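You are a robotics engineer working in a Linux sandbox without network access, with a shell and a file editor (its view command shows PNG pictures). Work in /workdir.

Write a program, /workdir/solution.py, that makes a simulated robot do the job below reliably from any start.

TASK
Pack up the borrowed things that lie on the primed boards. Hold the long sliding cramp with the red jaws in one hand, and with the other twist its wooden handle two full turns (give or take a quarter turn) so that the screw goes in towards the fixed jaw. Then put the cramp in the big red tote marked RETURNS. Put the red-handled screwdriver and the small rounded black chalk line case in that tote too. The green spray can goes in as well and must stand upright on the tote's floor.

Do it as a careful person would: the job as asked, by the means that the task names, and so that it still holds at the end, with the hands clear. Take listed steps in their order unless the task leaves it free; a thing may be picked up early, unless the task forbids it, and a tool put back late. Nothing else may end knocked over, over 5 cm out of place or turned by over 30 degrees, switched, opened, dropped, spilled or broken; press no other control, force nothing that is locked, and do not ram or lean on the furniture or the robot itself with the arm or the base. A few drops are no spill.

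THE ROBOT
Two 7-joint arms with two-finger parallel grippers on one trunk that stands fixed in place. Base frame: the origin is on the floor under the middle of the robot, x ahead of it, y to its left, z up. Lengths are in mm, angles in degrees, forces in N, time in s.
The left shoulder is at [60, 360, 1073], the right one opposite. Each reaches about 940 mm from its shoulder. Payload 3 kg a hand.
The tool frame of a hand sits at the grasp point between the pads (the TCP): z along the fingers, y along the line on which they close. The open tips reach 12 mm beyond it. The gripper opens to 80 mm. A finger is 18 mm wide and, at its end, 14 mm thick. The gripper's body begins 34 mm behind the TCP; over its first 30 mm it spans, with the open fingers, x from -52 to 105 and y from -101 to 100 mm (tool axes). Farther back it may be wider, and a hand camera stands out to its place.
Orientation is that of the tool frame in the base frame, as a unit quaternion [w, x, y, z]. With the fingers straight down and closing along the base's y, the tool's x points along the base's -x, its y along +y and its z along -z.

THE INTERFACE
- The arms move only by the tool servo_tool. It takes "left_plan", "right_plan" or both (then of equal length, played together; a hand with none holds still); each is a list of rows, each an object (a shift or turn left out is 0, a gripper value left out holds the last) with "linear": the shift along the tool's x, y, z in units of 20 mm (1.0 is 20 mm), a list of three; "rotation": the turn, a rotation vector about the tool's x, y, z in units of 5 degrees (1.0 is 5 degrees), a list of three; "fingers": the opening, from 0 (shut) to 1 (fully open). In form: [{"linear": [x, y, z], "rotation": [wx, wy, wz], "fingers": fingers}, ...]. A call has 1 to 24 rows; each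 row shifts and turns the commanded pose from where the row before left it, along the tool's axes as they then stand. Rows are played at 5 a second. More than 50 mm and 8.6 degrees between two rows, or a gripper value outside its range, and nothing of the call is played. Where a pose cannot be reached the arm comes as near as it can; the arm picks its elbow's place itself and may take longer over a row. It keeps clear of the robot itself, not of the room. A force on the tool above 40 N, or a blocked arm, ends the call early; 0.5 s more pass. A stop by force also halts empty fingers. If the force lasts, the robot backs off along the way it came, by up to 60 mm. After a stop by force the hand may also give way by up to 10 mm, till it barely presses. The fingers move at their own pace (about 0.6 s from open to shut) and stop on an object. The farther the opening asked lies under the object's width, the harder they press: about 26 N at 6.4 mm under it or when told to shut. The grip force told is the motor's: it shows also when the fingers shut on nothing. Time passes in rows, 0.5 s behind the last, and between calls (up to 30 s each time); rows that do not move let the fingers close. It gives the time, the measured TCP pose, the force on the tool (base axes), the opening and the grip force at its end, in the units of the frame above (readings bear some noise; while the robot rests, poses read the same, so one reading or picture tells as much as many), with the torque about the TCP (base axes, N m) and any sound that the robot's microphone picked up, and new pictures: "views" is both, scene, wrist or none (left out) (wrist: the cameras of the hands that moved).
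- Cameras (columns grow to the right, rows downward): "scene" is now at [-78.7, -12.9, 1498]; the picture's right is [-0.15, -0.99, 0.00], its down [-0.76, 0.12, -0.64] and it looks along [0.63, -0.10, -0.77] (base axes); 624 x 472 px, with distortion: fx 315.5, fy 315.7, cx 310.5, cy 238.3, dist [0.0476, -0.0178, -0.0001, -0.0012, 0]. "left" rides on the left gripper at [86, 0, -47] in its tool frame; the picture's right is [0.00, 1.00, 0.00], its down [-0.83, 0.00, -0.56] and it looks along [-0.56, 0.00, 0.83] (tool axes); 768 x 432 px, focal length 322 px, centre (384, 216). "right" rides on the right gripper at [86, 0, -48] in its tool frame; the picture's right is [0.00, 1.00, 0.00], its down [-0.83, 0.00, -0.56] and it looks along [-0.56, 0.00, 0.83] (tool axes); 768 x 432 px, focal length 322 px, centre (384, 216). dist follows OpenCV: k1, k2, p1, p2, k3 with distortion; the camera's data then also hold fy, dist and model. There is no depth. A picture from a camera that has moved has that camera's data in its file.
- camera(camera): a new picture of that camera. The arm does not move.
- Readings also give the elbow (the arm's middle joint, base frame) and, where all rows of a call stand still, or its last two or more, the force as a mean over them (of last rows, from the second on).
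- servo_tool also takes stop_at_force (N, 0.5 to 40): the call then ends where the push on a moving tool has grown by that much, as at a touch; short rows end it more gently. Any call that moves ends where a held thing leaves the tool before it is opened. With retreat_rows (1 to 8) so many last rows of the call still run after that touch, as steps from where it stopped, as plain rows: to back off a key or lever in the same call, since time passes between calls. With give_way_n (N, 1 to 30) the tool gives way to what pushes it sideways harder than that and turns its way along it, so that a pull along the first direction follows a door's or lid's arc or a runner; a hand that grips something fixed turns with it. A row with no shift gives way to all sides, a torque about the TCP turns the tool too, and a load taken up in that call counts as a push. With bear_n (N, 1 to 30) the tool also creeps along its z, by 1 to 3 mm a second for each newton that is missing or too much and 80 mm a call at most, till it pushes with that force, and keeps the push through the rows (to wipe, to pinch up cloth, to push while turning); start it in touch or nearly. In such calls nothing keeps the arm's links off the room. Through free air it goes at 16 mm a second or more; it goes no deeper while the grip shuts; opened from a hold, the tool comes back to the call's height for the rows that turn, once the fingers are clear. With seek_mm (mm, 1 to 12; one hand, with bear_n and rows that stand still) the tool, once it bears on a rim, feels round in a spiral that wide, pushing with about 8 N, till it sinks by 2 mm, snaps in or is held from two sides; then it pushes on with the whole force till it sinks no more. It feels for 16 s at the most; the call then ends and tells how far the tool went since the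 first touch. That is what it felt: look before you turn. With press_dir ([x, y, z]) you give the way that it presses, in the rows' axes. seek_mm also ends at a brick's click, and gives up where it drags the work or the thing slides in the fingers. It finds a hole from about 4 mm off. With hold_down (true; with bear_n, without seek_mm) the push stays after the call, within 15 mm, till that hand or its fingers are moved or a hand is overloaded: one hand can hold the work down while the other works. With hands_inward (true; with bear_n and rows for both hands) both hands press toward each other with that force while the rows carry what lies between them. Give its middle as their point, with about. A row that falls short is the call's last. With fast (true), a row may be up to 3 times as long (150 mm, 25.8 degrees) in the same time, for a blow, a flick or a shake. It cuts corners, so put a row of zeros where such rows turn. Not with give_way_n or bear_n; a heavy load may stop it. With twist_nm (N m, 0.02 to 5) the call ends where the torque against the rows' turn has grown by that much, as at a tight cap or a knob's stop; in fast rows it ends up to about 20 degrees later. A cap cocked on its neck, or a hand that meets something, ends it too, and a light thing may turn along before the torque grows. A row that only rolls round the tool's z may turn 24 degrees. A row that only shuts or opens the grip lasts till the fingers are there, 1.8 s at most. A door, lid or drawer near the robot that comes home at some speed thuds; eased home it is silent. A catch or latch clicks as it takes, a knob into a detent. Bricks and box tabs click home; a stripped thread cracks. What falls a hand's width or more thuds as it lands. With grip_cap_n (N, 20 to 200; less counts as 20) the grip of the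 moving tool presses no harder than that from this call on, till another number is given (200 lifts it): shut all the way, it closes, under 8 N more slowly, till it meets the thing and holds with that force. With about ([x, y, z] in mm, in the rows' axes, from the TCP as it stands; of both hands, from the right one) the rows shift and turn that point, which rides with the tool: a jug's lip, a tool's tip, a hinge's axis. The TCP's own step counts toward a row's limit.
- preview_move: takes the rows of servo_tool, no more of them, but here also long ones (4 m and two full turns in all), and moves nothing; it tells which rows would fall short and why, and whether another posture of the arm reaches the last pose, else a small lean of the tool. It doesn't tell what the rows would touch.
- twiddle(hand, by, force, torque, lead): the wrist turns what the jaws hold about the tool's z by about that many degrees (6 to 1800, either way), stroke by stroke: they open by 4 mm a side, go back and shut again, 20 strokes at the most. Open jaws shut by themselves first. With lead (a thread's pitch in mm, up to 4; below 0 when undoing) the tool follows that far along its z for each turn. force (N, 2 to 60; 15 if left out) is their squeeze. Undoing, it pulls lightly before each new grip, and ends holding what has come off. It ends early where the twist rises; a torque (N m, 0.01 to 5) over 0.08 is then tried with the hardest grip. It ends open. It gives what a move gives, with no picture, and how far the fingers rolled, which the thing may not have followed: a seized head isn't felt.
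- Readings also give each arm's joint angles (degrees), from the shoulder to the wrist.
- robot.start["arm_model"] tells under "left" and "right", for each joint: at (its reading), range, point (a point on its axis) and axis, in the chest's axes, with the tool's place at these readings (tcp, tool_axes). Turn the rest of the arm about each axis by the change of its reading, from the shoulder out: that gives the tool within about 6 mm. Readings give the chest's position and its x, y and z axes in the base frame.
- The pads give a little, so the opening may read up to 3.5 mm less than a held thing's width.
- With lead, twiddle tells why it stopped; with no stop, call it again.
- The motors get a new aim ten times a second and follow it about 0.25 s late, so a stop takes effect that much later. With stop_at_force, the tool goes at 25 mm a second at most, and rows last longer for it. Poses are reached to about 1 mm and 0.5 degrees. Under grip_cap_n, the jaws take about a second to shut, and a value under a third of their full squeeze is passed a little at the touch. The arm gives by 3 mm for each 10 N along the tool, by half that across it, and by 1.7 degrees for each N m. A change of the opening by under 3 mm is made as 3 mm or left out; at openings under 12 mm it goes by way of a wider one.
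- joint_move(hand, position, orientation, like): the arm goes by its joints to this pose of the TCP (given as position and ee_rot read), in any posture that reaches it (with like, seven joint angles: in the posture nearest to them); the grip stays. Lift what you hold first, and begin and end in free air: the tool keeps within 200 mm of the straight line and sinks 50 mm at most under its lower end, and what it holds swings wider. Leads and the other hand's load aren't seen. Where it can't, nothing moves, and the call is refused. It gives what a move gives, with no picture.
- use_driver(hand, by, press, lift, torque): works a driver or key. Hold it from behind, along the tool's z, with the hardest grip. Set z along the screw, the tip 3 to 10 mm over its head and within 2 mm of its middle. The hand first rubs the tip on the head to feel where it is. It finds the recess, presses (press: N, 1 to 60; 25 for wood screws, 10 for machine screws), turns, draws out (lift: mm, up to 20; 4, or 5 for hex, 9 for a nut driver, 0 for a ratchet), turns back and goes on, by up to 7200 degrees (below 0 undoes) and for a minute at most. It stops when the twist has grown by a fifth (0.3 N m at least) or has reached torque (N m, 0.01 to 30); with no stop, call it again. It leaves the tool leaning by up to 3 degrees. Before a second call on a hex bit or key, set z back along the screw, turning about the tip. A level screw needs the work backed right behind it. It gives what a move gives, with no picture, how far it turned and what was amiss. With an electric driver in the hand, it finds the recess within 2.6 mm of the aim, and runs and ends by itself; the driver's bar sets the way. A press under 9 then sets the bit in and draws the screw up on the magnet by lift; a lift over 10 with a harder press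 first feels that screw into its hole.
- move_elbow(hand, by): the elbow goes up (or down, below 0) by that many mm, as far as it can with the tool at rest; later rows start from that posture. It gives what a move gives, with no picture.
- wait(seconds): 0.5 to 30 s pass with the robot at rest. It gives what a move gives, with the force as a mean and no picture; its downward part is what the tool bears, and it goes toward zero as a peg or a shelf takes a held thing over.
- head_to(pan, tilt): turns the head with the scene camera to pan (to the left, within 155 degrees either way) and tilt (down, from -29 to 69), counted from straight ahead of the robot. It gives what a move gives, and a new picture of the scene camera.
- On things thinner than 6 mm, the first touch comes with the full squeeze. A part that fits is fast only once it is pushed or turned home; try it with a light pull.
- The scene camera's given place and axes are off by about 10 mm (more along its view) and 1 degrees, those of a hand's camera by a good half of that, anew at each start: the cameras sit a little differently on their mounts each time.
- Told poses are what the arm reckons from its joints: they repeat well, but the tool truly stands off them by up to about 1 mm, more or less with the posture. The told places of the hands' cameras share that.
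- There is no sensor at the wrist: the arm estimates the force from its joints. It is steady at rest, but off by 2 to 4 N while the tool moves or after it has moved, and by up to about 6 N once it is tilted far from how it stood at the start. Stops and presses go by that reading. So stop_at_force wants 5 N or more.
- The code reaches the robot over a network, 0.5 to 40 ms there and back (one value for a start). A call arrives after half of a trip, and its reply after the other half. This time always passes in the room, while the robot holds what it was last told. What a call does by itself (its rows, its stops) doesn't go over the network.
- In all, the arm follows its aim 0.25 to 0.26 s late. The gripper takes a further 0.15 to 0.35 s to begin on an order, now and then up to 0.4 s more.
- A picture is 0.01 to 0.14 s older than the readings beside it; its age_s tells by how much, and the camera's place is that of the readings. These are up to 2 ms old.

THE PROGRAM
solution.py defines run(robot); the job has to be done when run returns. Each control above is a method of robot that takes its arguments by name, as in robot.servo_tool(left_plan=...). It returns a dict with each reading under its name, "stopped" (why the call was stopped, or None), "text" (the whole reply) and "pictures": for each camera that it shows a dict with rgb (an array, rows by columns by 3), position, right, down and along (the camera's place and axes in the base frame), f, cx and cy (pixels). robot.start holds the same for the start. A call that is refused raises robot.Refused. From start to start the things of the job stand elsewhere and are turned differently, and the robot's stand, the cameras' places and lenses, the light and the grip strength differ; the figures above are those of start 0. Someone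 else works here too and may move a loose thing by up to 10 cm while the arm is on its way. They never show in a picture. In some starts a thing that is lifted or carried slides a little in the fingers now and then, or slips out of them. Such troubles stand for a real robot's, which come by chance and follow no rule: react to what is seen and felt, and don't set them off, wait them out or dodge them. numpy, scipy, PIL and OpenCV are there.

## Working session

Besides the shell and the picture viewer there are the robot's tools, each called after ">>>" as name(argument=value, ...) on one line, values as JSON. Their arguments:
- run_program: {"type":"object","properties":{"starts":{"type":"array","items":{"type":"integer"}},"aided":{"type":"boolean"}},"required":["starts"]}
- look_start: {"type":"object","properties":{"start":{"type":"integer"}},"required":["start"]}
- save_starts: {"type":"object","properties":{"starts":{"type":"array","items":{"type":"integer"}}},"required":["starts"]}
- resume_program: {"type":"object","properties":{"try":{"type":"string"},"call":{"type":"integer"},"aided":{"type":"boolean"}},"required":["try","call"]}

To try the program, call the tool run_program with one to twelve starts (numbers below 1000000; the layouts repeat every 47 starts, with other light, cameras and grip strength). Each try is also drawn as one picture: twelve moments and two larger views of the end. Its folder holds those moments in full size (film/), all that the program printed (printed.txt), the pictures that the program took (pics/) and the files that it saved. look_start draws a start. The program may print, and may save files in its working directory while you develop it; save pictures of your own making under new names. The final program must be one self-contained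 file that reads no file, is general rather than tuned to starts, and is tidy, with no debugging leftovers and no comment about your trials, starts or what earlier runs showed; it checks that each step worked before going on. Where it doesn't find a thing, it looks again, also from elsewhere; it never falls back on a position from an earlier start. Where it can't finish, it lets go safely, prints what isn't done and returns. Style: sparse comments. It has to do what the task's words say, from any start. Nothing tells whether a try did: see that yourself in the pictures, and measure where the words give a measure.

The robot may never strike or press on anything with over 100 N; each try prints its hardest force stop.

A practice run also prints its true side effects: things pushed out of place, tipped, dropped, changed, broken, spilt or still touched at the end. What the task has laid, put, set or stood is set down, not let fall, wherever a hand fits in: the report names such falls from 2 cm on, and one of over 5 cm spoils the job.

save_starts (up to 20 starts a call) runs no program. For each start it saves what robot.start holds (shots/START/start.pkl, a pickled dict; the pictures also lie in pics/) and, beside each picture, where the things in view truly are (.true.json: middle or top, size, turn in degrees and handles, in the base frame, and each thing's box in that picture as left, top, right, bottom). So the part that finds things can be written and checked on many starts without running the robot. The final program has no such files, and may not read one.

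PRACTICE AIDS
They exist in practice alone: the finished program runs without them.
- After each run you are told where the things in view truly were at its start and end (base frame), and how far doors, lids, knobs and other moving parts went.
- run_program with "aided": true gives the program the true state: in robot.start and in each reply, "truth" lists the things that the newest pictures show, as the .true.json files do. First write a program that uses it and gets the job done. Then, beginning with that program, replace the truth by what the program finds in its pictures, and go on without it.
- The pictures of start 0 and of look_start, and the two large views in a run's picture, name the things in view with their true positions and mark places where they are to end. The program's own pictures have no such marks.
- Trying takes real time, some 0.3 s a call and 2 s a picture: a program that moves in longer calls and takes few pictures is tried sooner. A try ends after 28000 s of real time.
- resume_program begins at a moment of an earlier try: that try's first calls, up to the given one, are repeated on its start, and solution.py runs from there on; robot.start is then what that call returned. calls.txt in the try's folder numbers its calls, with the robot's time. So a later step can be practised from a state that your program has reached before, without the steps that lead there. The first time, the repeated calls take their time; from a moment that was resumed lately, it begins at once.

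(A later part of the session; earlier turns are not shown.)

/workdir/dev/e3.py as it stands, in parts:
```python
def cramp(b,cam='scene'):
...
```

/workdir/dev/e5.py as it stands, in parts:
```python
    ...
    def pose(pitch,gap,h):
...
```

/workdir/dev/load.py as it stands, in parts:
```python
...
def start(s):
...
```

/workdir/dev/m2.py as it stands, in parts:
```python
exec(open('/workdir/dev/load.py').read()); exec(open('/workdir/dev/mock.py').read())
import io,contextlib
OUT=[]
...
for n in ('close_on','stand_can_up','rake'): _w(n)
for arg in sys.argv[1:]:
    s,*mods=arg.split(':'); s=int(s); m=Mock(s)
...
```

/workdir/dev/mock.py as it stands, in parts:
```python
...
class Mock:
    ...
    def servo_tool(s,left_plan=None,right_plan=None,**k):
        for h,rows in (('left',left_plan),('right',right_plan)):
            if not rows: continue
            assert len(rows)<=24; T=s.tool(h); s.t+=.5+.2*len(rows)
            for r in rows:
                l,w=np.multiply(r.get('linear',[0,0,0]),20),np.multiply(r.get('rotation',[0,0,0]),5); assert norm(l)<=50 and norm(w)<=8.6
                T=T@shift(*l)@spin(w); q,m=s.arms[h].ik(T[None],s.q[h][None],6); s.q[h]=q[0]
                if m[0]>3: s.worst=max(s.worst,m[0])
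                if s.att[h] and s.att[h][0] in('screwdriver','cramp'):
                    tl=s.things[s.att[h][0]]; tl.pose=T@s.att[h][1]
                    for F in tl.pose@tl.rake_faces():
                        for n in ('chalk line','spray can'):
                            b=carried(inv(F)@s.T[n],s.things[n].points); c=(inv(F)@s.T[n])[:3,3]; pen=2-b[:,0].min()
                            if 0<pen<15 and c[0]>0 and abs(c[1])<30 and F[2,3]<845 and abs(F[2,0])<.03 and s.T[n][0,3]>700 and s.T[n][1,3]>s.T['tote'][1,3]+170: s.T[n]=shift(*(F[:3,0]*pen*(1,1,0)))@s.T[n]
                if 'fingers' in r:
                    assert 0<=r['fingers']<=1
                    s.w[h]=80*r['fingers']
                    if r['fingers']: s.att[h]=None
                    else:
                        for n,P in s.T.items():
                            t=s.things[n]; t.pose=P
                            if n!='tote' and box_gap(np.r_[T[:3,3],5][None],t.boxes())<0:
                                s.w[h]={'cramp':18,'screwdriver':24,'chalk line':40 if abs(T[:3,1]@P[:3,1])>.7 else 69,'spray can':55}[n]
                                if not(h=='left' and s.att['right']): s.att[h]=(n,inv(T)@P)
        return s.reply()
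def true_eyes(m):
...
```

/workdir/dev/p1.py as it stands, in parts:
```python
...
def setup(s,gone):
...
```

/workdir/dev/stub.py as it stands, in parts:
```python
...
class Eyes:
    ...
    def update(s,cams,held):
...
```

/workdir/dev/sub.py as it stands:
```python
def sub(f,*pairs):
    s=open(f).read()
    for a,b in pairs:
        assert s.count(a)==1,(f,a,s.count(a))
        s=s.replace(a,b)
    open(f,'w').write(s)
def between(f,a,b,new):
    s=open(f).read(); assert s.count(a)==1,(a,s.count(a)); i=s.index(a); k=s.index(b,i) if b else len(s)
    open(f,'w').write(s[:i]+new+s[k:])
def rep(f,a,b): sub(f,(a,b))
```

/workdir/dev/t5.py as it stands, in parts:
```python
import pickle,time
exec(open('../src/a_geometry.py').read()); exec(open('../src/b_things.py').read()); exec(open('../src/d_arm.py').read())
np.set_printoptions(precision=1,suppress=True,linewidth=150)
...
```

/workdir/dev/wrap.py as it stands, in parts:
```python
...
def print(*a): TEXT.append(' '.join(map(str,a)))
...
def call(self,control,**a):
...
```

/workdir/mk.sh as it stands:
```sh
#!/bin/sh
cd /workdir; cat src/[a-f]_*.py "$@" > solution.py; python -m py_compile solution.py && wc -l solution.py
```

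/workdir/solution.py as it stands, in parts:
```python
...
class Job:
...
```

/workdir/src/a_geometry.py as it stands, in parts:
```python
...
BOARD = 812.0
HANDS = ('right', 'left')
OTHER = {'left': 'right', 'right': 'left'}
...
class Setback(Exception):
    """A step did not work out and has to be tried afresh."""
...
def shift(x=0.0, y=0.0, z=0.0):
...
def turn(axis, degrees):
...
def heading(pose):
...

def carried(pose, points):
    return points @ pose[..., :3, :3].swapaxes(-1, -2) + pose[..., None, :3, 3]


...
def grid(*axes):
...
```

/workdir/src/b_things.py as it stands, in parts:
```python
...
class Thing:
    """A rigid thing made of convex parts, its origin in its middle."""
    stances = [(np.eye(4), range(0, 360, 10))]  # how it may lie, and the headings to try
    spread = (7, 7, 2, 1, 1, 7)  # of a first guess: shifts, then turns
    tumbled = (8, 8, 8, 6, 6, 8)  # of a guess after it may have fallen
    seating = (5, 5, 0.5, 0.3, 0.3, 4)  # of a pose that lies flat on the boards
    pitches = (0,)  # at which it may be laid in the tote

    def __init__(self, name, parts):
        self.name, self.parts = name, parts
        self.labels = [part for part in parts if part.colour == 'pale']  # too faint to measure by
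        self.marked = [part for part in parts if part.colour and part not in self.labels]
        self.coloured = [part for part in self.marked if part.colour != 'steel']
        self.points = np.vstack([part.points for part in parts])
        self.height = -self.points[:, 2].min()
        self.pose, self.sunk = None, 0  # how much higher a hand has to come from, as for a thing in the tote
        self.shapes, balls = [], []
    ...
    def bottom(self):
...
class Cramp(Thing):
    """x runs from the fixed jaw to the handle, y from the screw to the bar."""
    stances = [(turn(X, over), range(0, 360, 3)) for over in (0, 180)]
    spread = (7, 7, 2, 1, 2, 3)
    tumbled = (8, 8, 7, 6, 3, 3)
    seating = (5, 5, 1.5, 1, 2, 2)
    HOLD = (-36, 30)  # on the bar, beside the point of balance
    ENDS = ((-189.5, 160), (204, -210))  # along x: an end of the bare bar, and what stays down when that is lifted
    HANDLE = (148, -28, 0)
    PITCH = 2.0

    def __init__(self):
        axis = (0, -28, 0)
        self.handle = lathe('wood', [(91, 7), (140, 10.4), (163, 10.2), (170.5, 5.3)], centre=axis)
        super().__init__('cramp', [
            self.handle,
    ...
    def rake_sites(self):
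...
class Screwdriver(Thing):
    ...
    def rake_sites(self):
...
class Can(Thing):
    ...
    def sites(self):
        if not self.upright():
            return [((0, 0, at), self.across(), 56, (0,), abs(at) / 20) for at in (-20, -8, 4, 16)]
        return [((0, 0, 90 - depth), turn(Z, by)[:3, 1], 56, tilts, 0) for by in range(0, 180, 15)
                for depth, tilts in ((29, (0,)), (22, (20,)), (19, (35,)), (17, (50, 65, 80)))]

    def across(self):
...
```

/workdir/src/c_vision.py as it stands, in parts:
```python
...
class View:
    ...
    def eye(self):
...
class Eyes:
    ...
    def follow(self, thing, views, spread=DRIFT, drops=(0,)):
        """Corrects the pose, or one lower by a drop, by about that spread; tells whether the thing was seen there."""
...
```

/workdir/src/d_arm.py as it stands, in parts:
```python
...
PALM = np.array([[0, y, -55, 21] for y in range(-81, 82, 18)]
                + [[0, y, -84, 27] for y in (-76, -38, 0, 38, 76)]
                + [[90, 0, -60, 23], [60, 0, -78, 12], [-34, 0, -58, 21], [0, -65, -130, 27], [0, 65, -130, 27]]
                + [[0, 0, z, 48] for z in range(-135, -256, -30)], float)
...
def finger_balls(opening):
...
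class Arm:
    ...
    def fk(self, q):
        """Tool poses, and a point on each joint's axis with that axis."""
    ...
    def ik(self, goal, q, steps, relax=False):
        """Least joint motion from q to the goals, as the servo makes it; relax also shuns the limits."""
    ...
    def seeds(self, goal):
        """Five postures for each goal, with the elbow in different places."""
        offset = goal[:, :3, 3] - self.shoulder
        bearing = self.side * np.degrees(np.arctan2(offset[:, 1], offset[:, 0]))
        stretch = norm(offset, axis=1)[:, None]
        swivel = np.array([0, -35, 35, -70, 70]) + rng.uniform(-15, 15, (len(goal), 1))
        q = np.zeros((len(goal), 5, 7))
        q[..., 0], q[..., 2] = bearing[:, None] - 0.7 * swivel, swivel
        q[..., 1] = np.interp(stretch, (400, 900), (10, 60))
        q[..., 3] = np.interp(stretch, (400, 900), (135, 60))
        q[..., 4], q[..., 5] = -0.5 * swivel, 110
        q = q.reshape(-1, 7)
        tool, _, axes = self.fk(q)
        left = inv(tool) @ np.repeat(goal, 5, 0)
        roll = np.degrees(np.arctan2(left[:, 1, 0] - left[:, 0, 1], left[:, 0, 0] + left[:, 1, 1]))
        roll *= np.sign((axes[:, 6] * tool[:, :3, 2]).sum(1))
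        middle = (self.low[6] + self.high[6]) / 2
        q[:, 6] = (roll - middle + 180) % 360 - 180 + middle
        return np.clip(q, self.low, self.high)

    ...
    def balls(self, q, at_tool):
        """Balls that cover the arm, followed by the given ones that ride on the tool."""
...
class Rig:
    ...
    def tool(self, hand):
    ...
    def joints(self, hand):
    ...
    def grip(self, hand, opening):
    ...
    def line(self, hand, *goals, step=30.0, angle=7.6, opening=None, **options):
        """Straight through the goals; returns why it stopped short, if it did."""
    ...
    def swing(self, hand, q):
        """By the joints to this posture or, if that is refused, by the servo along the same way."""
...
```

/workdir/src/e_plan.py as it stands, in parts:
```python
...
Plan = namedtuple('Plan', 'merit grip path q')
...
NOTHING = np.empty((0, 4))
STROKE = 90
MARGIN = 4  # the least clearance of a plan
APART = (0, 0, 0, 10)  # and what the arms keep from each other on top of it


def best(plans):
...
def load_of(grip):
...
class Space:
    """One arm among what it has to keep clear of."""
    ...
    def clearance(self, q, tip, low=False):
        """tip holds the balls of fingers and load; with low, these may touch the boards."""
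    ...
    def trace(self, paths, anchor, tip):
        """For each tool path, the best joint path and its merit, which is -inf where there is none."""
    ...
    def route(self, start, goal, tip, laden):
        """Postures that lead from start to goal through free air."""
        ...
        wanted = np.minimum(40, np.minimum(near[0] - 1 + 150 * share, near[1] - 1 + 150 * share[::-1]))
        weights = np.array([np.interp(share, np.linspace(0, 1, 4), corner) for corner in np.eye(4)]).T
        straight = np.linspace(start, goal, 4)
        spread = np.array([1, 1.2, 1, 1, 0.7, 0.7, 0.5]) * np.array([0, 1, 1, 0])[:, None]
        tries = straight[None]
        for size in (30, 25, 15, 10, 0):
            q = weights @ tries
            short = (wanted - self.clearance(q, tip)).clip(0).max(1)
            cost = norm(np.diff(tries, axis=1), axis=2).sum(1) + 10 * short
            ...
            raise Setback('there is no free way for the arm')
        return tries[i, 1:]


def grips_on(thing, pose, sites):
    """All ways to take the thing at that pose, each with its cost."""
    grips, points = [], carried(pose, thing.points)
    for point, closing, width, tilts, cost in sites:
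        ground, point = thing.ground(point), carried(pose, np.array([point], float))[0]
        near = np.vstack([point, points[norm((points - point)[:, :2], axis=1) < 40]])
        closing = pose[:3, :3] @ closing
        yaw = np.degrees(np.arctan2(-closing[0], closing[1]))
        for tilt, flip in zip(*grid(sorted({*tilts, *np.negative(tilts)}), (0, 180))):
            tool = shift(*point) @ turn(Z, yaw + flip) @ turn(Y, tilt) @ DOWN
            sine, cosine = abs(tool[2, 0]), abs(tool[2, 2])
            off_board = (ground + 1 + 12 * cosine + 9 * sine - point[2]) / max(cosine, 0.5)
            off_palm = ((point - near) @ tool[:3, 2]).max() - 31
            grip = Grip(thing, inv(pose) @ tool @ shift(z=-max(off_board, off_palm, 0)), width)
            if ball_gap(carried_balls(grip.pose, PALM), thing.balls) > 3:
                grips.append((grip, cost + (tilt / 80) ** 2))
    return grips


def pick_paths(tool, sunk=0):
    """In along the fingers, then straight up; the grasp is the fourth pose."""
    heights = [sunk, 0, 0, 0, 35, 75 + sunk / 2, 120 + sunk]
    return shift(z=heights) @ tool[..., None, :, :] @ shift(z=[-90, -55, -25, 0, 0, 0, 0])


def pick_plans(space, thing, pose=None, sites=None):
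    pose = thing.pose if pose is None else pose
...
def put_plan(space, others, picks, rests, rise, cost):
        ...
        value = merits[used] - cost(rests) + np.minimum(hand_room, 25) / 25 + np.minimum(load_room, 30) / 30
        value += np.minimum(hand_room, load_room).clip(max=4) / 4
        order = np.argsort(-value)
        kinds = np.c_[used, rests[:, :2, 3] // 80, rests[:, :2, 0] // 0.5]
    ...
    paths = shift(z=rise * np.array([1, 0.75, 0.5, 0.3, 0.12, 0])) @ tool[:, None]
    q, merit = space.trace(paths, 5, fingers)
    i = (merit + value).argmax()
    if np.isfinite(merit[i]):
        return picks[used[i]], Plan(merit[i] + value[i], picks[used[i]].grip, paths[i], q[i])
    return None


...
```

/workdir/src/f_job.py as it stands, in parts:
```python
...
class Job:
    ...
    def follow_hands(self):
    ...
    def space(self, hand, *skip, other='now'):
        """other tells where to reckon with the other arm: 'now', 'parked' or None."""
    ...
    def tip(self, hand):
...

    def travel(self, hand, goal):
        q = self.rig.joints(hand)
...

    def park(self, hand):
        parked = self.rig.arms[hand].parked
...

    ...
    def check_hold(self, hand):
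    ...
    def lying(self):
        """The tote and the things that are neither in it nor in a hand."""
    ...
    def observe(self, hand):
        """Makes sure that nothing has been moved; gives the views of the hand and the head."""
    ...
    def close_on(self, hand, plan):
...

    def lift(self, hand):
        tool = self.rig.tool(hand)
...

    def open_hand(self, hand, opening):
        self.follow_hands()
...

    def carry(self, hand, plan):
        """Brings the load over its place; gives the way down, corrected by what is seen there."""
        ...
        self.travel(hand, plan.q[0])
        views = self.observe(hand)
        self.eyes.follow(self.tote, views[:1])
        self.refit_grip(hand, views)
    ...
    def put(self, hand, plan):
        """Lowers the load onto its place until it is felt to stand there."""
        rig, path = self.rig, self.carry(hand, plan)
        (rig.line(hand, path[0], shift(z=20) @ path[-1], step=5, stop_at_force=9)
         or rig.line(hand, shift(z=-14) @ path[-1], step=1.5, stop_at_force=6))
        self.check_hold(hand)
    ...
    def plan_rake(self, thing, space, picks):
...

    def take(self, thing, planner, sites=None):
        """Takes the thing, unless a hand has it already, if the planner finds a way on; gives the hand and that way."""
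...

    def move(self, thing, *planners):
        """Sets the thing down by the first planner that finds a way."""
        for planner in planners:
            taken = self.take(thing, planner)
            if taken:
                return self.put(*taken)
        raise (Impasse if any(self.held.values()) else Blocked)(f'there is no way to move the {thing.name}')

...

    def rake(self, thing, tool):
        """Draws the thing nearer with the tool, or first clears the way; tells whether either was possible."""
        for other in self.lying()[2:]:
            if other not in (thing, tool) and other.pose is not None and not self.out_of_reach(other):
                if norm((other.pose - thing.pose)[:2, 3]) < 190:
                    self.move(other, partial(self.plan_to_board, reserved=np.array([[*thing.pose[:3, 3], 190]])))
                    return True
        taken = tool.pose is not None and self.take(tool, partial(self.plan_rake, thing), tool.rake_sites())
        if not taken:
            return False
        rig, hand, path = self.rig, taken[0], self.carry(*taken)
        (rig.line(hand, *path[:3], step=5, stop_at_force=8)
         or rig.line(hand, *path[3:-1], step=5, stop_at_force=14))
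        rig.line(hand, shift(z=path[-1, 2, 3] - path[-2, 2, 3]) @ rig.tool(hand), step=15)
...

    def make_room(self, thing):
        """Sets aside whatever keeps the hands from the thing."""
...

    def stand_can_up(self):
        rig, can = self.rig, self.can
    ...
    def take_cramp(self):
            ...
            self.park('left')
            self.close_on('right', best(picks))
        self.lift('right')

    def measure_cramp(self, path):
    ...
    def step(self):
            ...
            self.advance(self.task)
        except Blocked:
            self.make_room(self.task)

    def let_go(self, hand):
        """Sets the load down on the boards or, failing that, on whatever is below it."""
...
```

View /workdir/runs/025_start58/film.png

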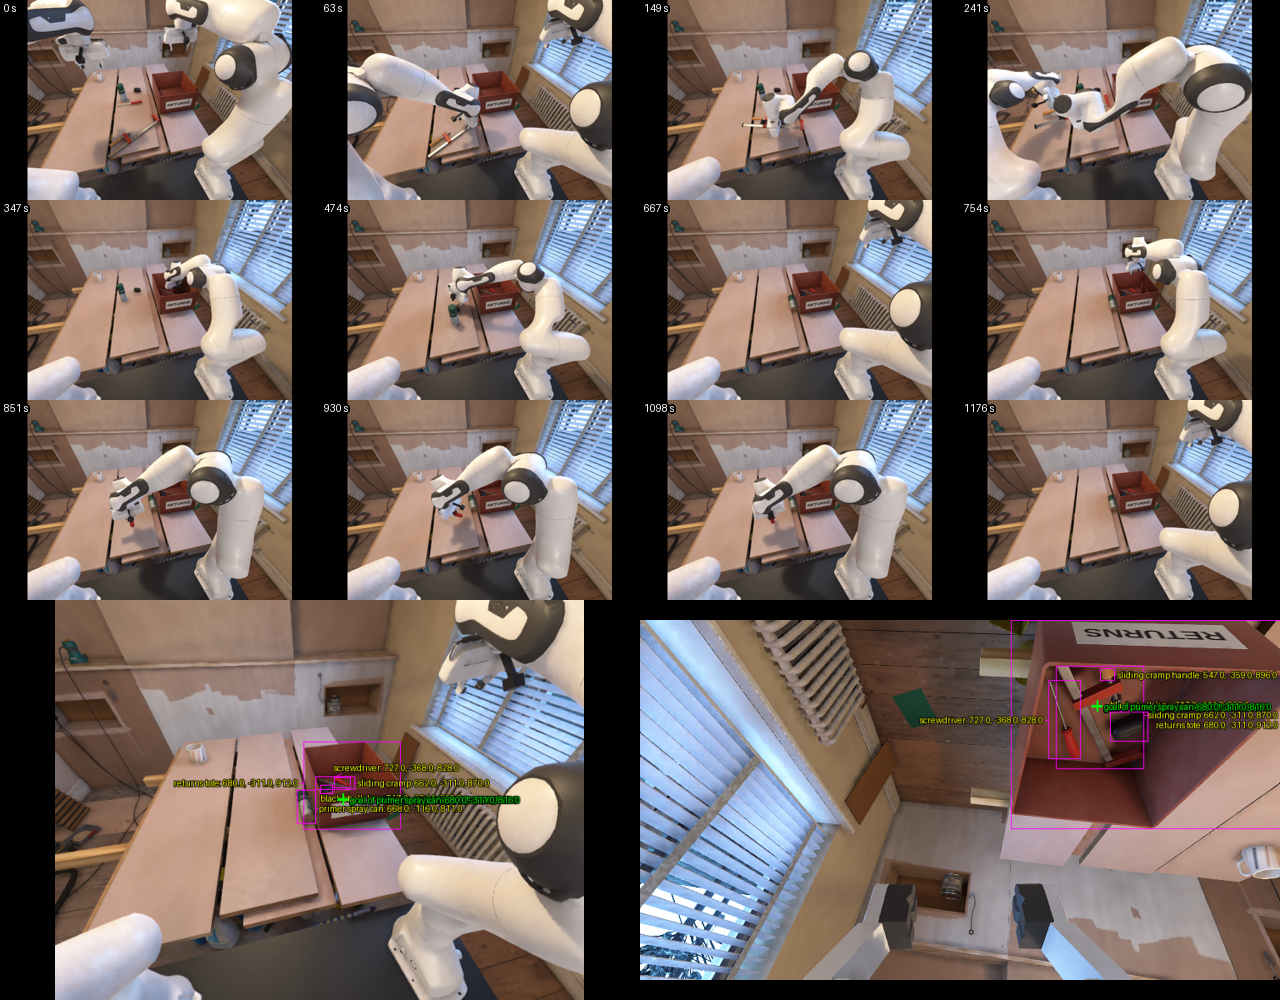

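```bash
cd /workdir; cat > dev/sl.py <<'EOF'
import glob,re,sys
for f in sorted(glob.glob('runs/0[12][0-9]_start*/log.txt')):
    if f<'runs/'+sys.argv[1]: continue
    ev=[]; pick=None; state=None
    for l in open(f):
        m=re.match(r'(\d+) pick (\w)\w+ (\w\w\w)[\w ]* \S+ \[(.*)\]',l)
        if m:
            import math; z=float(m[4].split()[2]); h=math.hypot(*map(float,m[4].split()[:2])); pick=f"{m[2]}{m[3]}{math.degrees(math.atan2(h,-z)):.0f}"; ev.append(pick); state='pick'; continue
        if re.match(r'\d+ (put|lay_cramp|twist)',l): state='put'
        if l.startswith('   touch'): state=None
        m=re.match(r'\s+#\d+ (\w+) .*d\[(.*?)\]',l)
        if m and state=='put' and m[1]!='tote':
            d=list(map(float,m[2].split()))
            if max(map(abs,d[:3]))>5 or max(map(abs,d[3:]))>5: ev[-1]+='<'+','.join(f'{v:.0f}' for v in d)+'>'
        if 'slipped out' in l: ev[-1]+='!OUT'+('c' if state=='put' else 'l'); state=None
    s=' '.join(ev)
    if '<' in s or '!' in s: print(f[5:-8],s)
    else: print(f[5:-8],'-',*[e for e in ev if 'spr' in e])
EOF
python dev/sl.py 019
```

```text
021_start47 rcra11 rscr0 lcha13!OUTl rcha51!OUTc rcha0 rcha0!OUTl rcha0 rcha0<3,1,6,0,-1,1> rspr52!OUTl rspr52!OUTc
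021_start53 - lspr0 rspr22
021_start58 - lspr0 rspr0
021_start63 - lspr19
021_start72 lcra17 rcra29 rscr0 rscr0 rscr0 rscr0 rscr0 rscr0 rscr0 rscr0 rscr0 rscr0 rscr0 rscr0 rscr0 rscr0 lcha0!OUTl lcha13 rcha0 rspr0
021_start75 - lspr37
021_start77 - lspr0 rspr0
021_start84 rcra18 lcra45 lcra45 lcra45 rcra18 rcra11 rcra18 rcra11 rcra18 rcra18 rcra11 rcra18 rcra11<-3,-0,-7,2,-0,0> rscr17 lspr22 lcha18 lcha29 rcha16 rcha16 rspr0
022_start103 lcra0 rcra11<-5,-1,-6,1,-1,-0> rscr0 lcha17 lspr0<-0,-0,-14,1,2,-0> lcha0 rcha30 rspr37
022_start107 - lspr52
022_start111 rcra29<-3,-1,-7,2,-2,0>!OUTc lscr0 rscr13 lcha13 rcha0 lspr37!OUTl lspr37!OUTl lspr34
022_start113 lcra18 rcra11 lspr0 rscr17<6,1,2,0,1,0> lspr0 lcha13 rcha13 rspr22
022_start47 rcra11!OUTl rcra11!OUTl rcra11 rscr18 lcha13 rcha13 rspr52
022_start72 - rspr0
022_start75 - lspr37
022_start77 - lspr0 rspr22
022_start84 lcra29 rcra11 rscr17<6,-1,-0,-0,3,0> lspr0 lcha18 lcha31!OUTc lcha18!OUTc lcha13 lcha13 lcha17!OUTc lcha0 lcha0 rspr34
022_start95 lcra0 rcra11 rscr0 lcha0 rcha13 rspr53<3,-0,-22,-0,-3,1>
022_start97 - lspr22
022_start99 - lspr51
025_start111 rcra8 lcra13 rcra19<-2,0,-7,0,3,-0> lscr17 rscr0<-2,-1,6,0,-3,1> lcha13 rcha30 lspr52!OUTc
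025_start47 rcra11 lcra30 rcra11!OUTc lcra19<-0,-1,7,-1,-4,1> lcra30 rcra13 rscr0 rcha37!OUTl lcha17 rcha0!OUTc rcha0!OUTl rcha13 rspr52<1,0,-20,1,-1,0>
025_start58 lcra22 lcra30 rcra0 rscr0 lspr0 lcha31 rcha16 rspr19!OUTc rscr0 rscr17 rscr13 rscr0<2,1,-7,-1,1,0> rscr0
025_start59 lcra18<-1,-0,-3,-1,-14,-0> lcra13 rcra0<5,0,-6,3,2,-1> rscr0 lcha16 rcha17 lspr37
025_start67 lcha37 lcra0 rcra11 rscr13 rscr16 lscr17 lscr17 rscr18<8,0,6,-0,-6,0> rscr0 rscr13<9,-0,4,-1,-0,0> rcha0
025_start99 lcra0 rcra11 rscr0 lcha38<7,1,0,-0,2,1> rcha0 rcha0 lspr52
```

```bash
cd /workdir; ls runs/025_start58; grep -n "left the tool" runs/025_start58/calls.txt | cut -c1-300; sed -n '/^2[0-9][0-9]/p' runs/025_start58/calls.txt | sed -n 60,72p | cut -c1-200; head -3 runs/025_start58/calls.txt | cut -c1-300
```

```text
calls.txt
film
film.png
log.pkl
log.txt
pics
printed.txt
solution.py
259 564.5 s joint_move
260 567.3 s joint_move
261 569.4 s joint_move
262 569.4 s camera
263 572.8 s joint_move
264 575.1 s joint_move
265 575.2 s camera
266 577.6 s joint_move
267 579.8 s joint_move
268 579.8 s camera
269 584.7 s joint_move
270 586.6 s joint_move
271 586.7 s camera
1 0.1 s camera
2 0.5 s camera
3 0.8 s camera
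```

```bash
cd /workdir; cat > /tmp/q.py <<'EOF'
exec(open('/workdir/dev/p1.py').read().split("if __name__")[0])
m,j=setup(20,0); true_eyes(m)
L=pickle.load(open('runs/025_start67/log.pkl','rb'))[1]
e=[l for l in L if l['state']['t']>81][0]
for t in j.eyes.things: t.pose=e['poses'][t.name]
print(*[f"{x.name[:3]} {x.pose[0,3]:.0f},{x.pose[1,3]:.0f},{heading(x.pose):.0f}" for x in j.eyes.things if x.pose is not None],sep='|')
for k in range(6):
    if k==4: j.chalk.pose=None
    if k==5: j.driver.pose=None
    sp=j.space('left',j.cramp,other='parked'); picks=pick_plans(sp,j.cramp,sites=j.cramp.rake_sites())
    if k in(0,4): print([f"{p.grip.pose[0,3]:.0f},{p.grip.pose[0,0]:+.0f}/{np.degrees(np.arcsin(p.grip.pose[0,2])):.0f}" for p in picks])
    r=j.plan_rake(j.can,sp,picks); print(r and (r[1].merit,(r[1].path[4]-r[1].path[2])[:2,3],r[1].grip.pose[0,[2,3]]))
EOF
OMP_NUM_THREADS=1 python /tmp/q.py;  grep -v '^   #' runs/025_start59/log.txt | head -14;  sed -n 2,12p runs/025_start59/log.txt; grep -v '^   #' runs/025_start99/log.txt | sed -n 8,30p
```

```text
tot 682,-260,-180|cra 400,121,-90|scr 648,154,152|cha 524,96,-114|spr 991,31,-9
['-33,+1/18', '-33,-1/18', '-36,+1/33', '-30,-1/-2', '-11,+1/33', '-30,+1/-2', '-8,+1/18']
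None
None
None
None
['-1,-1/-22', '-26,-1/-22', '-30,-1/-2', '-5,-1/-2', '-33,+1/18', '-8,+1/18', '-5,+1/-2', '-30,+1/-2', '-33,-1/18', '-11,+1/33', '-36,+1/33']
(np.float64(0.3163127805695032), array([-130. ,  104.1]), array([ -0.4, -26.4]))
(np.float64(2.350059740224106), array([-160.7,   43.8]), array([-0.4, -1.4]))
29 survey [-2 -0 0] [-1 1 1]t2 [-1 -0 0]t23 [-1 -1 1] [-1 -1 0]
29 rake
29 pick left cramp 1.8 [0.0 0.3 -0.9]
105 survey [-2 1 1] [-2 -0 1]t23 [-1 -0 0] [-1 -1 -0]
120 put left 3.9 [414 113 828]
   touch [413 116 833]
146 pick left cramp 1.2 [-0.1 0.2 -1.0]
174 pick right cramp 3.2 [-0.0 0.0 -1.0]
198 twist
   turned 720 712.2 grip [-34 30 -0]
296 lay_cramp
   touch [707 -261 867]
340 pick right screwdriver 1.9 [-0.0 0.0 -1.0]
369 put right 5.0 [781 -304 830]
29 rake
29 pick left cramp 1.8 [0.0 0.3 -0.9]
   #9 cramp s0.5 m0.78 d[1 1 -0 0 0 0] e[0 -1 1]t2
   #10 cramp s0.3 m0.73 d[-0 0 -0 -0 0 -0] e[1 -0 1]t2
   #12 tote UNSEEN s0.0 m0.00 d[0 0 0 -0 0 0] e[-2 -0 0]
   #12 cramp s1.0 m0.86 d[-0 -0 -1 1 -4 0] e[-1 -0 -0]t13
105 survey [-2 1 1] [-2 -0 1]t23 [-1 -0 0] [-1 -1 -0]
120 put left 3.9 [414 113 828]
   #18 tote UNSEEN s0.0 m0.00 d[0 -0 0 0 -0 0] e[-2 1 1]
   #18 cramp s0.7 m0.73 d[-1 -0 -3 -1 -14 -0] e[-1 -0 1]t14
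   touch [413 116 833]
237 pick right screwdriver 1.3 [0.0 -0.0 -1.0]
268 put right 4.9 [778 -252 834]
   touch [774 -254 833]
307 pick left chalk line 0.2 [0.6 0.2 -0.8]
327 put left 5.0 [431 159 834]
   touch [435 153 838]
363 pick right chalk line 1.8 [-0.0 0.0 -1.0]
Setback: the chalk line is no longer where it was.
411 survey [-0 2 1] [-0 2 1] [-0 0 0]
411 pick right chalk line 1.8 [0.0 0.0 -1.0]
439 put right 5.4 [727 -130 833]
   touch [727 -131 835]
477 pick left spray can 1.3 [0.7 0.3 -0.6]
495 put left 5.7 [654 -149 980]
   touch [654 -148 980]
554 survey [-1 1 1]
554 end; real 1243 cpu 118
```

```bash
cd /workdir; cat > /tmp/ed.py <<'EOF'
exec(open('/workdir/dev/sub.py').read())
rep('src/a_geometry.py','''def carried(pose, points):''','''def twist_of(pose):
    """The part of its turn that is about z, in degrees."""
    return np.degrees(np.arctan2(pose[..., 1, 0] - pose[..., 0, 1], pose[..., 0, 0] + pose[..., 1, 1]))


def between(at, corners):
    """Points along a line through the corners, which are numbered from 0."""
    count = corners.shape[-2]
    return np.array([np.interp(at, range(count), corner) for corner in np.eye(count)]).T @ corners


def carried(pose, points):''')
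rep('src/d_arm.py','''        left = inv(tool) @ np.repeat(goal, 5, 0)
        roll = np.degrees(np.arctan2(left[:, 1, 0] - left[:, 0, 1], left[:, 0, 0] + left[:, 1, 1]))
        roll *= np.sign((axes[:, 6] * tool[:, :3, 2]).sum(1))
''','''        roll = twist_of(inv(tool) @ np.repeat(goal, 5, 0)) * np.sign((axes[:, 6] * tool[:, :3, 2]).sum(1))
''')
rep('src/b_things.py','''    pitches = (0,)  # at which it may be laid in the tote
''','''    pitches = (0,)  # at which it may be laid in the tote
    cruise = 35  # how high it is carried over the boards
''')
rep('src/b_things.py','''    seating = (5, 5, 1.5, 1, 2, 2)
''','''    seating = (5, 5, 1.5, 1, 2, 2)
    cruise = 80
''')
rep('src/b_things.py','''self.across(), 56, (0,), abs(at) / 20) for at in (-20, -8, 4, 16)]''','''self.across(), 56, (0, 15, 30, 45), abs(at) / 20) for at in (-20, -8, 4, 16)]''')
rep('src/e_plan.py','''        weights = np.array([np.interp(share, np.linspace(0, 1, 4), corner) for corner in np.eye(4)]).T
''','')
rep('src/e_plan.py','''            q = weights @ tries
''','''            q = between(3 * share, tries)
''')
rep('src/e_plan.py','''        return tries[i, 1:]

''','''        return tries[i, 1:]

    def skim(self, start, plan, tip, spots):
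        """Postures that take a load level to one of the spots and only there up, to join the plan's path."""
        arm, grip = self.arm, plan.grip.pose
        entry, spot, rise, early = grid((0, 1, 3), range(len(spots) + 2), (0, 45), (0.5, 1))
        first, last = arm.fk(start)[0][0] @ inv(grip), (plan.path[entry] @ inv(grip))[:, :3, 3]
        spots, low = np.vstack([first[:2, 3], last[0, :2], spots])[spot], first[2, 3] + rise
        corners = np.stack(np.broadcast_arrays(first[:3, 3], first[:3, 3] + np.outer(rise, Z), np.c_[spots, low],
                                               np.c_[spots, np.maximum(low, last[:, 2])], last), 1)
        at = np.array([0, 1, 1.2, 1.4, 1.6, 1.8, 2, 2.5, 3, 3.25, 3.5, 3.75, 4])
        share = between(at, np.outer(early, (0, 0, 1, 1, 0))[..., None] + np.eye(5)[:, 4:])
        blend = (start + share * (plan.q[entry, None] - start)).reshape(-1, 7)
        poses = turn(Z, twist_of(arm.fk(blend)[0] @ inv(first @ grip))) @ first
        poses[:, :3, 3] = between(at, corners).reshape(-1, 3)
        q, miss = (values.reshape(len(entry), len(at), -1) for values in arm.ik(poses @ grip, blend, 10))
        q[:, -1] = plan.q[entry]
        moves = np.abs(np.diff(q, axis=1)).max(2)
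        exposure = (norm(np.diff(corners[..., :2], axis=1), axis=2) * (corners[:, 1:, 2] - first[2, 3] + 35)).sum(1)
        cost = exposure + 20 * moves.sum(1)
        cost[(miss.max((1, 2)) > 3) | (moves.max(1) > 45) | (np.minimum(q - arm.low, arm.high - q).min((1, 2)) < 3)] = np.inf
        for i in np.argsort(cost)[:np.isfinite(cost).sum()]:
            room = self.clearance(between(np.arange(0, len(at) - 0.9, 1 / 3), q[i]), tip)
            if room.min() > min(room[0], room[-1], 16) - 1:
                gone = np.cumsum(moves[i]) // 14
                return q[i, 1:][((at[1:] % 1 == 0) | (np.diff(gone, prepend=0) > 0)) & (moves[i] > 0.2)]
        return None

''')
between('src/f_job.py','    def travel(self','    def park(','''    def pass_through(self, hand, postures):
        for posture in postures:
            stopped = self.rig.swing(hand, posture)
            self.check_hold(hand)
            if stopped:
                raise Setback(f'the {hand} arm was stopped on its way')

    def travel(self, hand, goal):
        q = self.rig.joints(hand)
        if np.abs(goal - q).max() < 1:
            return
        for stop in self.space(hand).route(q, goal, self.tip(hand), bool(self.held[hand])):
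            count = int((np.abs(stop - q) / (50, 40, 50, 50, 70, 70, 120)).max()) + 1
            self.pass_through(hand, np.linspace(q, stop, count + 1)[1:])
            q = stop

''')
between('src/f_job.py','    def lift(self','    def open_hand','''    def lift(self, hand, height):
        """Raises the load until it is at least that high over the boards."""
        self.follow_hands()
        rise = BOARD + height - self.held[hand].thing.bottom()
        if rise > 3:
            self.rig.line(hand, shift(z=rise) @ self.rig.tool(hand), step=10)
            self.check_hold(hand)

''')
between('src/f_job.py','    def carry(self','        views = self.observe(hand)\n        self.eyes.follow(self.tote','''    def carry(self, hand, plan, low=False):
        """Brings the load over its place; gives the way down, corrected by what is seen there."""
        before, thing, postures = self.tote.pose, plan.grip.thing, None
        if low:
            self.lift(hand, thing.cruise)
            postures = self.space(hand).skim(self.rig.joints(hand), plan, self.tip(hand), self.spots(12))
        if postures is None:
            self.lift(hand, 120 + thing.sunk)
            self.travel(hand, plan.q[0])
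        else:
            self.pass_through(hand, postures)
''')
rep('src/f_job.py','''        """Lowers the load onto its place until it is felt to stand there."""
        rig, path = self.rig, self.carry(hand, plan)
        (rig.line(hand, path[0], shift(z=20) @ path[-1], step=5, stop_at_force=9)
''','''        """Carries the load low, as it may slip, and lowers it onto its place until it is felt to stand there."""
        rig, path = self.rig, self.carry(hand, plan, low=True)
        above = max(rig.tool(hand)[2, 3] - path[-1, 2, 3], 20)
        (rig.line(hand, *shift(z=[above, 20]) @ path[-1], step=5, stop_at_force=9)
''')
between('src/f_job.py','    def take(self','    def move(self','''    def find_way(self, thing, planner, sites=None):
        """The best hand, its pick of the thing (unless it holds that already) and the planner's way on."""
        hands, options = list(filter(self.held.get, HANDS)), []
        for hand in hands or HANDS:
            space = self.space(hand, thing, other='parked')
            picks = [Plan(0, self.held[hand], None, None)] if hands else pick_plans(space, thing, sites=sites)
            plans = picks and planner(space, picks)
            options += [(hand, *plans)] if plans else []
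        return max(options, key=lambda option: option[2].merit, default=None)

    def take(self, hand, pick, onward):
        self.park(OTHER[hand])
        if not self.held[hand]:
            self.close_on(hand, pick)
        return hand, onward

''')
rep('src/f_job.py','''            taken = self.take(thing, planner)
            if taken:
                return self.put(*taken)
''','''            way = self.find_way(thing, planner)
            if way:
                return self.put(*self.take(*way))
''')
between('src/f_job.py','    def rake(self','        (rig.line(hand, *path[:3], step=5, stop_at_force=8)\n         or rig.line(hand, *path[3:-1]','''    def rake(self, thing, tool):
        """Draws the thing nearer with the tool, or first makes room for that; tells whether either was possible."""
        if tool.pose is None:
            return False
        find_way = partial(self.find_way, tool, partial(self.plan_rake, thing), tool.rake_sites())
        way = find_way()
        if not way:
            return self.make_room(find_way, thing, tool)
        rig, hand, path = self.rig, way[0], self.carry(*self.take(*way))
''')
between('src/f_job.py','    def make_room(self','    def stand_can_up','''    def make_room(self, find_way, *spared):
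        """Sets aside the thing without which a way would be found; tells whether there was one."""
        for other in reversed(self.lying()[1:]):
            if other in spared or other.pose is None:
                continue
            pose, other.pose = other.pose, None
            way, other.pose = find_way(), pose
            if way:
                arm, pick, onward = self.rig.arms[way[0]], *way[1:]
                swept = np.vstack([*arm.balls(pick.q, np.vstack([PALM, finger_balls(80)])),
                                   *arm.balls(onward.q, np.vstack([PALM, load_of(pick.grip)]))])
                swept = swept[swept[:, 2] - swept[:, 3] < BOARD + 2 * other.height + 25] + APART
                way = self.find_way(other, partial(self.plan_to_board, reserved=swept))
            if way:
                self.put(*self.take(*way))
                return True
        return False

''')
rep('src/f_job.py','''        except Blocked:
            self.make_room(self.task)
''','''        except Blocked:
            if not self.make_room(partial(self.find_way, self.task, lambda space, picks: picks[:1] * 2), self.task):
                raise
''')
rep('src/f_job.py','''            self.close_on('right', best(picks))
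        self.lift('right')
''','''            self.close_on('right', best(picks))
        self.lift('right', 120)
''')
EOF
python /tmp/ed.py; ./mk.sh; grep -n "best_hand\|best(" src/*.py; cat > /tmp/m.py <<'EOF'
s=open('/workdir/dev/m2.py').read()
s=s.replace("for arg in sys.argv[1:]:","""_sk=Space.skim
def sk(self,start,plan,tip,spots):
    r=_sk(self,start,plan,tip,spots)
    if r is None: OUT.append('(noskim)')
    else:
        P=self.arm.fk(np.vstack([start,r]))[0][:,:3,3]; d=norm(np.diff(P[:,:2],axis=0),axis=1); hi=P[1:,2]>P[0,2]+60
        OUT.append(f'({len(r)}:{d[~hi].sum():.0f}+{d[hi].sum():.0f})')
    return r
Space.skim=sk
for arg in sys.argv[1:]:""")
open('/workdir/dev/m2.py','w').write(s)
EOF
python /tmp/m.py; export OMP_NUM_THREADS=1 OPENBLAS_NUM_THREADS=1
timeout 570 python dev/m2.py 20 17 0 > /tmp/a.txt 2>&1 & timeout 570 python dev/m2.py 11 5 3:l40 ; wait; cat /tmp/a.txt
```

```text
1723 solution.py
src/e_plan.py:13:def best(plans):
src/e_plan.py:17:def best_hand(plans):
src/f_job.py:384:        hand = best_hand(plans)
src/f_job.py:454:            self.close_on('right', best(picks))
11 L:cra28 (3:70+0) L:cra0 R:cra0 R:scr0 (noskim) L:spr0 (9:314+0) L:cha30 (9:305+0) R:cha15 (6:0+307) R:spr0 (6:0+340) [ 629. -235.]  123s 
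5 L:cra0 R:cra10 R:scr15 (8:37+451) L:cha30 (10:474+0) R:cha30 (7:120+337) L:spr35 (9:186+324) [ 601. -152.]  49s 
3:l40 L:cra42 R:cra10 L:spr15 (6:339+0) R:scr15 (11:226+548) R:cha0 (10:74+291) STAND_CAN_UP R:spr20 R:spr20 (7:13+291) [ 609. -137.]  44s 
20 RAKE L:cha40 (9:363+0) RAKE L:cra35 (9:441+0) L:cra0 R:cra0 R:scr0 (7:25+430) R:cha0 (9:0+267) R:spr50 (noskim) [ 577. -193.]  105s 
17 R:cra10 (7:121+0) L:cra0 R:cra10 L:scr15 (6:216+0) R:scr15 (7:113+355) L:cha15 (noskim) L:spr0 (9:347+0) R:spr20 (9:136+289) [726. -58.] miss45 76s 
0 R:cra0 (6:78+0) L:cra30 R:cra0 R:scr0 (8:86+435) L:cha15 (noskim) R:cha0 (10:146+344) R:spr50 (10:123+316) [ 573. -147.]  51s 
```

```bash
cd /workdir; cat > /tmp/m.py <<'EOF'
s=open('/workdir/dev/mock.py').read()
s=s.replace("if m[0]>3: s.worst=max(s.worst,m[0])","""if m[0]>3:
                    s.worst=max(s.worst,m[0]); import traceback; w=[f.name for f in traceback.extract_stack()][-6:-2]
                    if w!=getattr(s,'w0',0): s.w0=w; print('MISS',*w,h,s.q[h].round(),T[:3,3].round())""")
open('/workdir/dev/mock.py','w').write(s)
s=open('/workdir/dev/m2.py').read()
s=s.replace("OUT.append('(noskim)')","OUT.append(f'(noskim {(plan.q[0]-start).round().astype(int)})')")
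open('/workdir/dev/m2.py','w').write(s)
EOF
python /tmp/m.py; export OMP_NUM_THREADS=1 OPENBLAS_NUM_THREADS=1
timeout 570 python dev/m2.py 17 17 20 1 2 > /tmp/a.txt 2>&1 & timeout 570 python dev/m2.py 11 0 4 6 7 8; wait; cat /tmp/a.txt
```

```text
11 L:cra28 (3:70+0) L:cra0 R:cra0 R:scr0 (noskim [ -57  -34   43    2  -49    4 -133]) L:spr0 (9:314+0) L:cha30 (9:305+0) R:cha15 (6:0+307) R:spr0 (6:0+340) [ 629. -235.]  170s 
0 R:cra0 (6:47+0) L:cra30 R:cra0 R:scr0 (noskim [ -65  -35   68    6  -62    4 -109]) L:cha15 (8:450+0) R:cha15 (7:256+257) L:spr20 (10:100+293) [ 657. -153.]  89s 
4 L:cra15 R:cra10 R:scr0 (noskim [-44 -17  -6  -2   7  18  56]) L:cha15 (7:320+0) R:cha0 (10:114+343) L:spr50 (noskim [ 38 -14  -6  -8 -89  41 122]) [ 634. -189.]  81s 
6 L:cra30 R:cra10 R:scr0 (7:51+541) L:spr20 (6:320+0) L:cha15 (9:343+0) R:cha0 (7:122+297) R:spr20 (10:159+308) [ 617. -132.]  121s 
7 L:cra15 R:cra10 R:scr15 (10:93+460) L:cha15 (7:361+0) R:cha0 (10:158+273) L:spr50 (9:197+298) [ 648. -162.]  80s 
17 R:cra0 (7:121+0) L:cra0 R:cra10 L:scr15 (6:194+0) R:scr0 (9:134+382) L:cha15 (noskim [ 38  -4 -45 -28  51  55 245]) L:spr20 (10:132+201) [705. -58.]  130s 
17 R:cra10 (7:117+0) L:cra30 R:cra10 L:scr15 (4:196+0) R:scr30 (8:31+327) L:cha15 (noskim [  30  -64  -35   78   24   11 -181]) R:cha0 (10:78+501) L:spr20 (6:117+208) [677. -56.]  103s 
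20 RAKE L:cha40 (9:343+0) RAKE L:cra35 (9:403+0) L:cra0 R:cra0 R:scr0 (10:177+509) R:cha0 (9:0+275) R:spr50 (noskim [-41 -46  28  32  54  86 171]) [ 567. -198.]  119s 
1 L:cra0 R:cra10 R:scr0 (5:11+381) L:cha15 (7:358+0) R:cha0 (7:155+265) R:spr50 (noskim [-24 -43   3  32  79  80 167]) [ 578. -191.]  86s 
2 L:cra42 R:cra10 L:scr0 (5:316+0) R:scr0 (9:59+427) L:cha15 (9:363+0) R:cha0 (10:90+327) L:spr20 (11:356+265) [ 608. -137.]  94s 
```

```bash
cd /workdir; cat > /tmp/ed.py <<'EOF'
exec(open('/workdir/dev/sub.py').read())
rep('src/e_plan.py','''        value += np.minimum(hand_room, load_room).clip(max=4) / 4
''','''        value += np.minimum(hand_room, load_room).clip(max=4) / 4 - (twist_of(rests @ inv(thing.pose)) / 180) ** 2
''')
rep('src/e_plan.py','''    q, merit = space.trace(paths, 5, fingers)
    i = (merit + value).argmax()
''','''    q, merit = space.trace(paths, 5, fingers)
    merit -= (((q[:, 0] - np.array([pick.q[-1] for pick in picks])[used]) / FAR_SWING) ** 2).sum(1)
    i = (merit + value).argmax()
''')
rep('src/e_plan.py','''STROKE = 90
''','''STROKE = 90
SWING = np.array([50, 40, 50, 50, 70, 70, 120])  # the most that the joints turn in one move
FAR_SWING = 2.5 * SWING
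''')
rep('src/e_plan.py','''(moves.max(1) > 45)''','''(np.abs(np.diff(q, axis=1)) > 0.6 * SWING).any((1, 2))''')
rep('src/f_job.py','(50, 40, 50, 50, 70, 70, 120)','SWING')
rep('src/f_job.py','[Plan(0, self.held[hand], None, None)]','[Plan(0, self.held[hand], None, [self.rig.joints(hand)])]')
EOF
python /tmp/ed.py;  export OMP_NUM_THREADS=1 OPENBLAS_NUM_THREADS=1
timeout 570 python dev/m2.py 17 17 20 1 2 > /tmp/a.txt 2>&1 & timeout 570 python dev/m2.py 11 0 4 6 7 8; wait; cat /tmp/a.txt
```

```text
11 L:cra28 (3:44+0) L:cra0 R:cra0 R:scr15 (8:110+455) L:spr0 (5:319+0) L:cha30 (8:266+0) R:cha15 (6:0+301) R:spr20 (6:0+330) [ 625. -228.]  124s 
0 R:cra0 (8:59+0) L:cra30 R:cra0 R:scr0 (9:113+460) L:cha15 (noskim [ 72 -22 -71  77  56   3 -67]) R:cha15 (6:0+323) L:spr20 (8:145+290) [ 651. -161.]  108s 
4 L:cra15 R:cra10 R:scr0 (8:53+534) L:cha15 (5:290+0) R:cha30 (5:0+297) L:spr50 (8:171+389) [ 666. -238.]  74s 
6 L:cra30 R:cra10 R:scr0 (noskim [-35 -23  -7  11   1  13  15]) L:spr0 (5:280+0) L:cha15 (8:266+0) R:cha30 (6:0+305) R:spr35 (7:148+308) [ 581. -145.]  111s 
7 L:cra0 R:cra10 R:scr0 (11:103+464) L:cha30 (4:384+0) R:cha0 (8:212+260) L:spr50 (9:207+296) [ 642. -161.]  72s 
17 R:cra10 (8:132+0) L:cra0 R:cra10 L:scr30 (4:207+0) R:scr15 (9:10+534) L:cha15 (noskim [  29    2  -35  -36   40   60 -111]) L:spr35 (8:114+372) [ 684. -229.]  117s 
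17 R:cra10 (7:111+0) L:cra30 R:cra10 L:scr30 (3:170+0) R:scr15 (7:35+515) L:cha15 (noskim [-65  -5  55  68 -35   4  -1]) R:cha15 (6:0+280) L:spr20 (7:136+303) [ 629. -154.]  129s 
20 RAKE L:cha40 (9:365+0) RAKE L:cra35 (6:379+0) L:cra0 R:cra10 R:scr15 (9:110+362) R:cha15 (7:0+264) R:spr50 (8:133+451) [ 773. -344.]  106s 
1 L:cra0 R:cra10 R:scr0 (7:10+379) L:cha15 (7:360+0) R:cha30 (8:241+253) R:spr50 (9:203+423) [ 725. -375.]  78s 
2 L:cra42 R:cra10 L:scr15 (3:253+0) R:scr15 (7:16+443) L:cha15 (7:360+0) R:cha15 (6:0+330) L:spr0 (7:124+415) [ 550. -171.]  79s 
```

```bash
cd /workdir; cat dev/x6.py | cut -c1-220; awk '$2>530 && $2<548' runs/025_start111/calls.txt; ls runs | tail -30 | tr '\n' ' '
```

```text
def run(robot):
    rig=Rig.__new__(Rig); rig.robot,rig.state=robot,dict(robot.start); home=rig.tool('left'); pics=[]
    def show(tag):
        s=rig.state; T=s.get('truth') or []; T=T['things'] if isinstance(T,dict) else T
        print(tag,round(s['t']),*[f"{h[0]} w{s[h+'_width']:.1f} F{np.round(s[h+'_contact_force']).astype(int)} T{np.round(s[h+'_ft_torque'],2)}" for h in HANDS],
              [(t.get('now'),t.get('tilt')) for t in T if 'cramp' in t['name']],(s['stopped'] or '')[:40])
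    for k in range(8):
        rig.grip('left',0); show('shut'); start=rig.tool('left')
        stopped=rig.line('left',start@turn(X,-90)); show('turned')
        rig.call('camera',camera='right'); pics.append(rig.state['pictures']['right']['rgb'])
        if stopped:
            rig.call('camera',camera='scene'); rig.call('camera',camera='left'); rig.call('wait',seconds=2); show('held'); rig.call('camera',camera='scene'); break
        rig.grip('left',40); rig.line('left',home); rig.call('camera',camera='left'); show('back')
253 530.1 s servo_tool
254 532.4 s servo_tool
255 534.0 s servo_tool
256 535.5 s servo_tool
257 537.0 s servo_tool
258 540.4 s servo_tool
259 541.1 s servo_tool
260 543.5 s joint_move
261 545.2 s joint_move
262 547.9 s joint_move
019_start65 020_start70 021_start47 021_start53 021_start58 021_start63 021_start72 021_start75 021_start77 021_start84 022_start103 022_start107 022_start111 022_start113 022_start47 022_start72 022_start75 022_start77 022_start84 022_start95 022_start97 022_start99 023_start111 024_start20 025_start111 025_start47 025_start58 025_start59 025_start67 025_start99 
```

```bash
cd /workdir; cat > dev/res.py <<'EOF'
"""res.py RUN TIME: builds solution.py that goes on from the state logged before TIME (hands empty); prints the call."""
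import pickle,sys,base64,os
run,t=sys.argv[1],float(sys.argv[2])
model,L=pickle.load(open(f'/workdir/runs/{run}/log.pkl','rb'))
e=[l for l in L if l['state']['t']<=t][-1]
first=[l for l in L if all(p is not None for p in l['poses'].values())][0]
blob=dict(model=model,poses=e['poses'],packed=e['packed'],cams=e['cams'],cov=e['cov'],places=[p[:2,3] for n,p in first['poses'].items() if n!='tote'],chest={k:e['state'][k] for k in('chest axes','chest position')})
open('/tmp/resume.py','w').write(f'''
import base64
BLOB=pickle.loads(base64.b64decode({base64.b64encode(pickle.dumps(blob))!r}))
_init=Job.__init__
def init(self,robot):
    robot.start.update(arm_model=BLOB['model'],**BLOB['chest']); _init(self,robot)
    for t in self.eyes.things: t.pose=BLOB['poses'][t.name]
    for n,c in self.eyes.cameras.items(): c.pose,c.white=BLOB['cams'][n]
    self.eyes.covariance=BLOB['cov']; self.places=BLOB['places']; self.packed=[t for t in self.items if t.name in BLOB['packed']]
    self.turned=720*(self.cramp in self.packed)
Job.__init__=init
''')
os.system('/workdir/mk.sh dev/wrap.py /tmp/resume.py '+' '.join(sys.argv[3:]))
print([l for l in open(f'/workdir/runs/{run}/calls.txt') if float(l.split()[1])<=t][-1])
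EOF
python dev/res.py 025_start111 541.2
```

```text
1799 solution.py
259 541.1 s servo_tool
```

>>> resume_program(try="025_start111", call=259, aided=true)

```text
start 111: the program ran to its end; ended at 636 s after 55 calls; force stops 0; side effects: sill can tipped; picture: runs/026_start111/film.png
truly, at the start (base frame, mm): sliding cramp middle [418.0, 211.0, 823.0], turned -54.0 degrees; sliding cramp handle middle [471.0, 89.0, 823.0], turned to 0.0 degrees (shut 0.0, open 2880.0); returns tote middle [730.0, -160.0, 912.0], turned -90.0 degrees; screwdriver middle [642.0, 261.0, 825.0], turned -81.0 degrees; black chalk line middle [836.0, 97.0, 834.0], turned 150.0 degrees; primer spray can middle [785.0, 237.0, 902.0], turned -34.0 degrees; tote top [730.0, -160.0, 816.0], turned -90.0 degrees
truly, at the end (base frame, mm): sliding cramp middle [750.0, -161.0, 870.0], turned 36.0 degrees; sliding cramp handle middle [866.0, -113.0, 896.0], turned to 728.4 degrees (shut 0.0, open 2880.0); returns tote middle [732.0, -161.0, 912.0], turned -90.0 degrees; screwdriver middle [670.0, -247.0, 838.0], turned -152.0 degrees; black chalk line middle [627.0, -84.0, 838.0], turned -44.0 degrees; primer spray can middle [836.0, 92.0, 839.0], turned -24.0 degrees; tote top [732.0, -161.0, 816.0], turned -90.0 degrees
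truly, parts that move: sliding cramp handle turns from 0 (shut) to 2880 (open) degrees: 0 at the start, 0 to 728.4 on the way, 728.4 at the end; sliding cramp jaw slides from 0 (shut) to 205 (open) mm: 0 at the start, 0 to 1.5 on the way, 1.5 at the end; sliding cramp pad slides from 0 (shut) to 16 (open) mm: 0 at the start, 0 to 4 on the way, 4 at the end
3 setbacks Not done: the spray can is not packed as asked.
```

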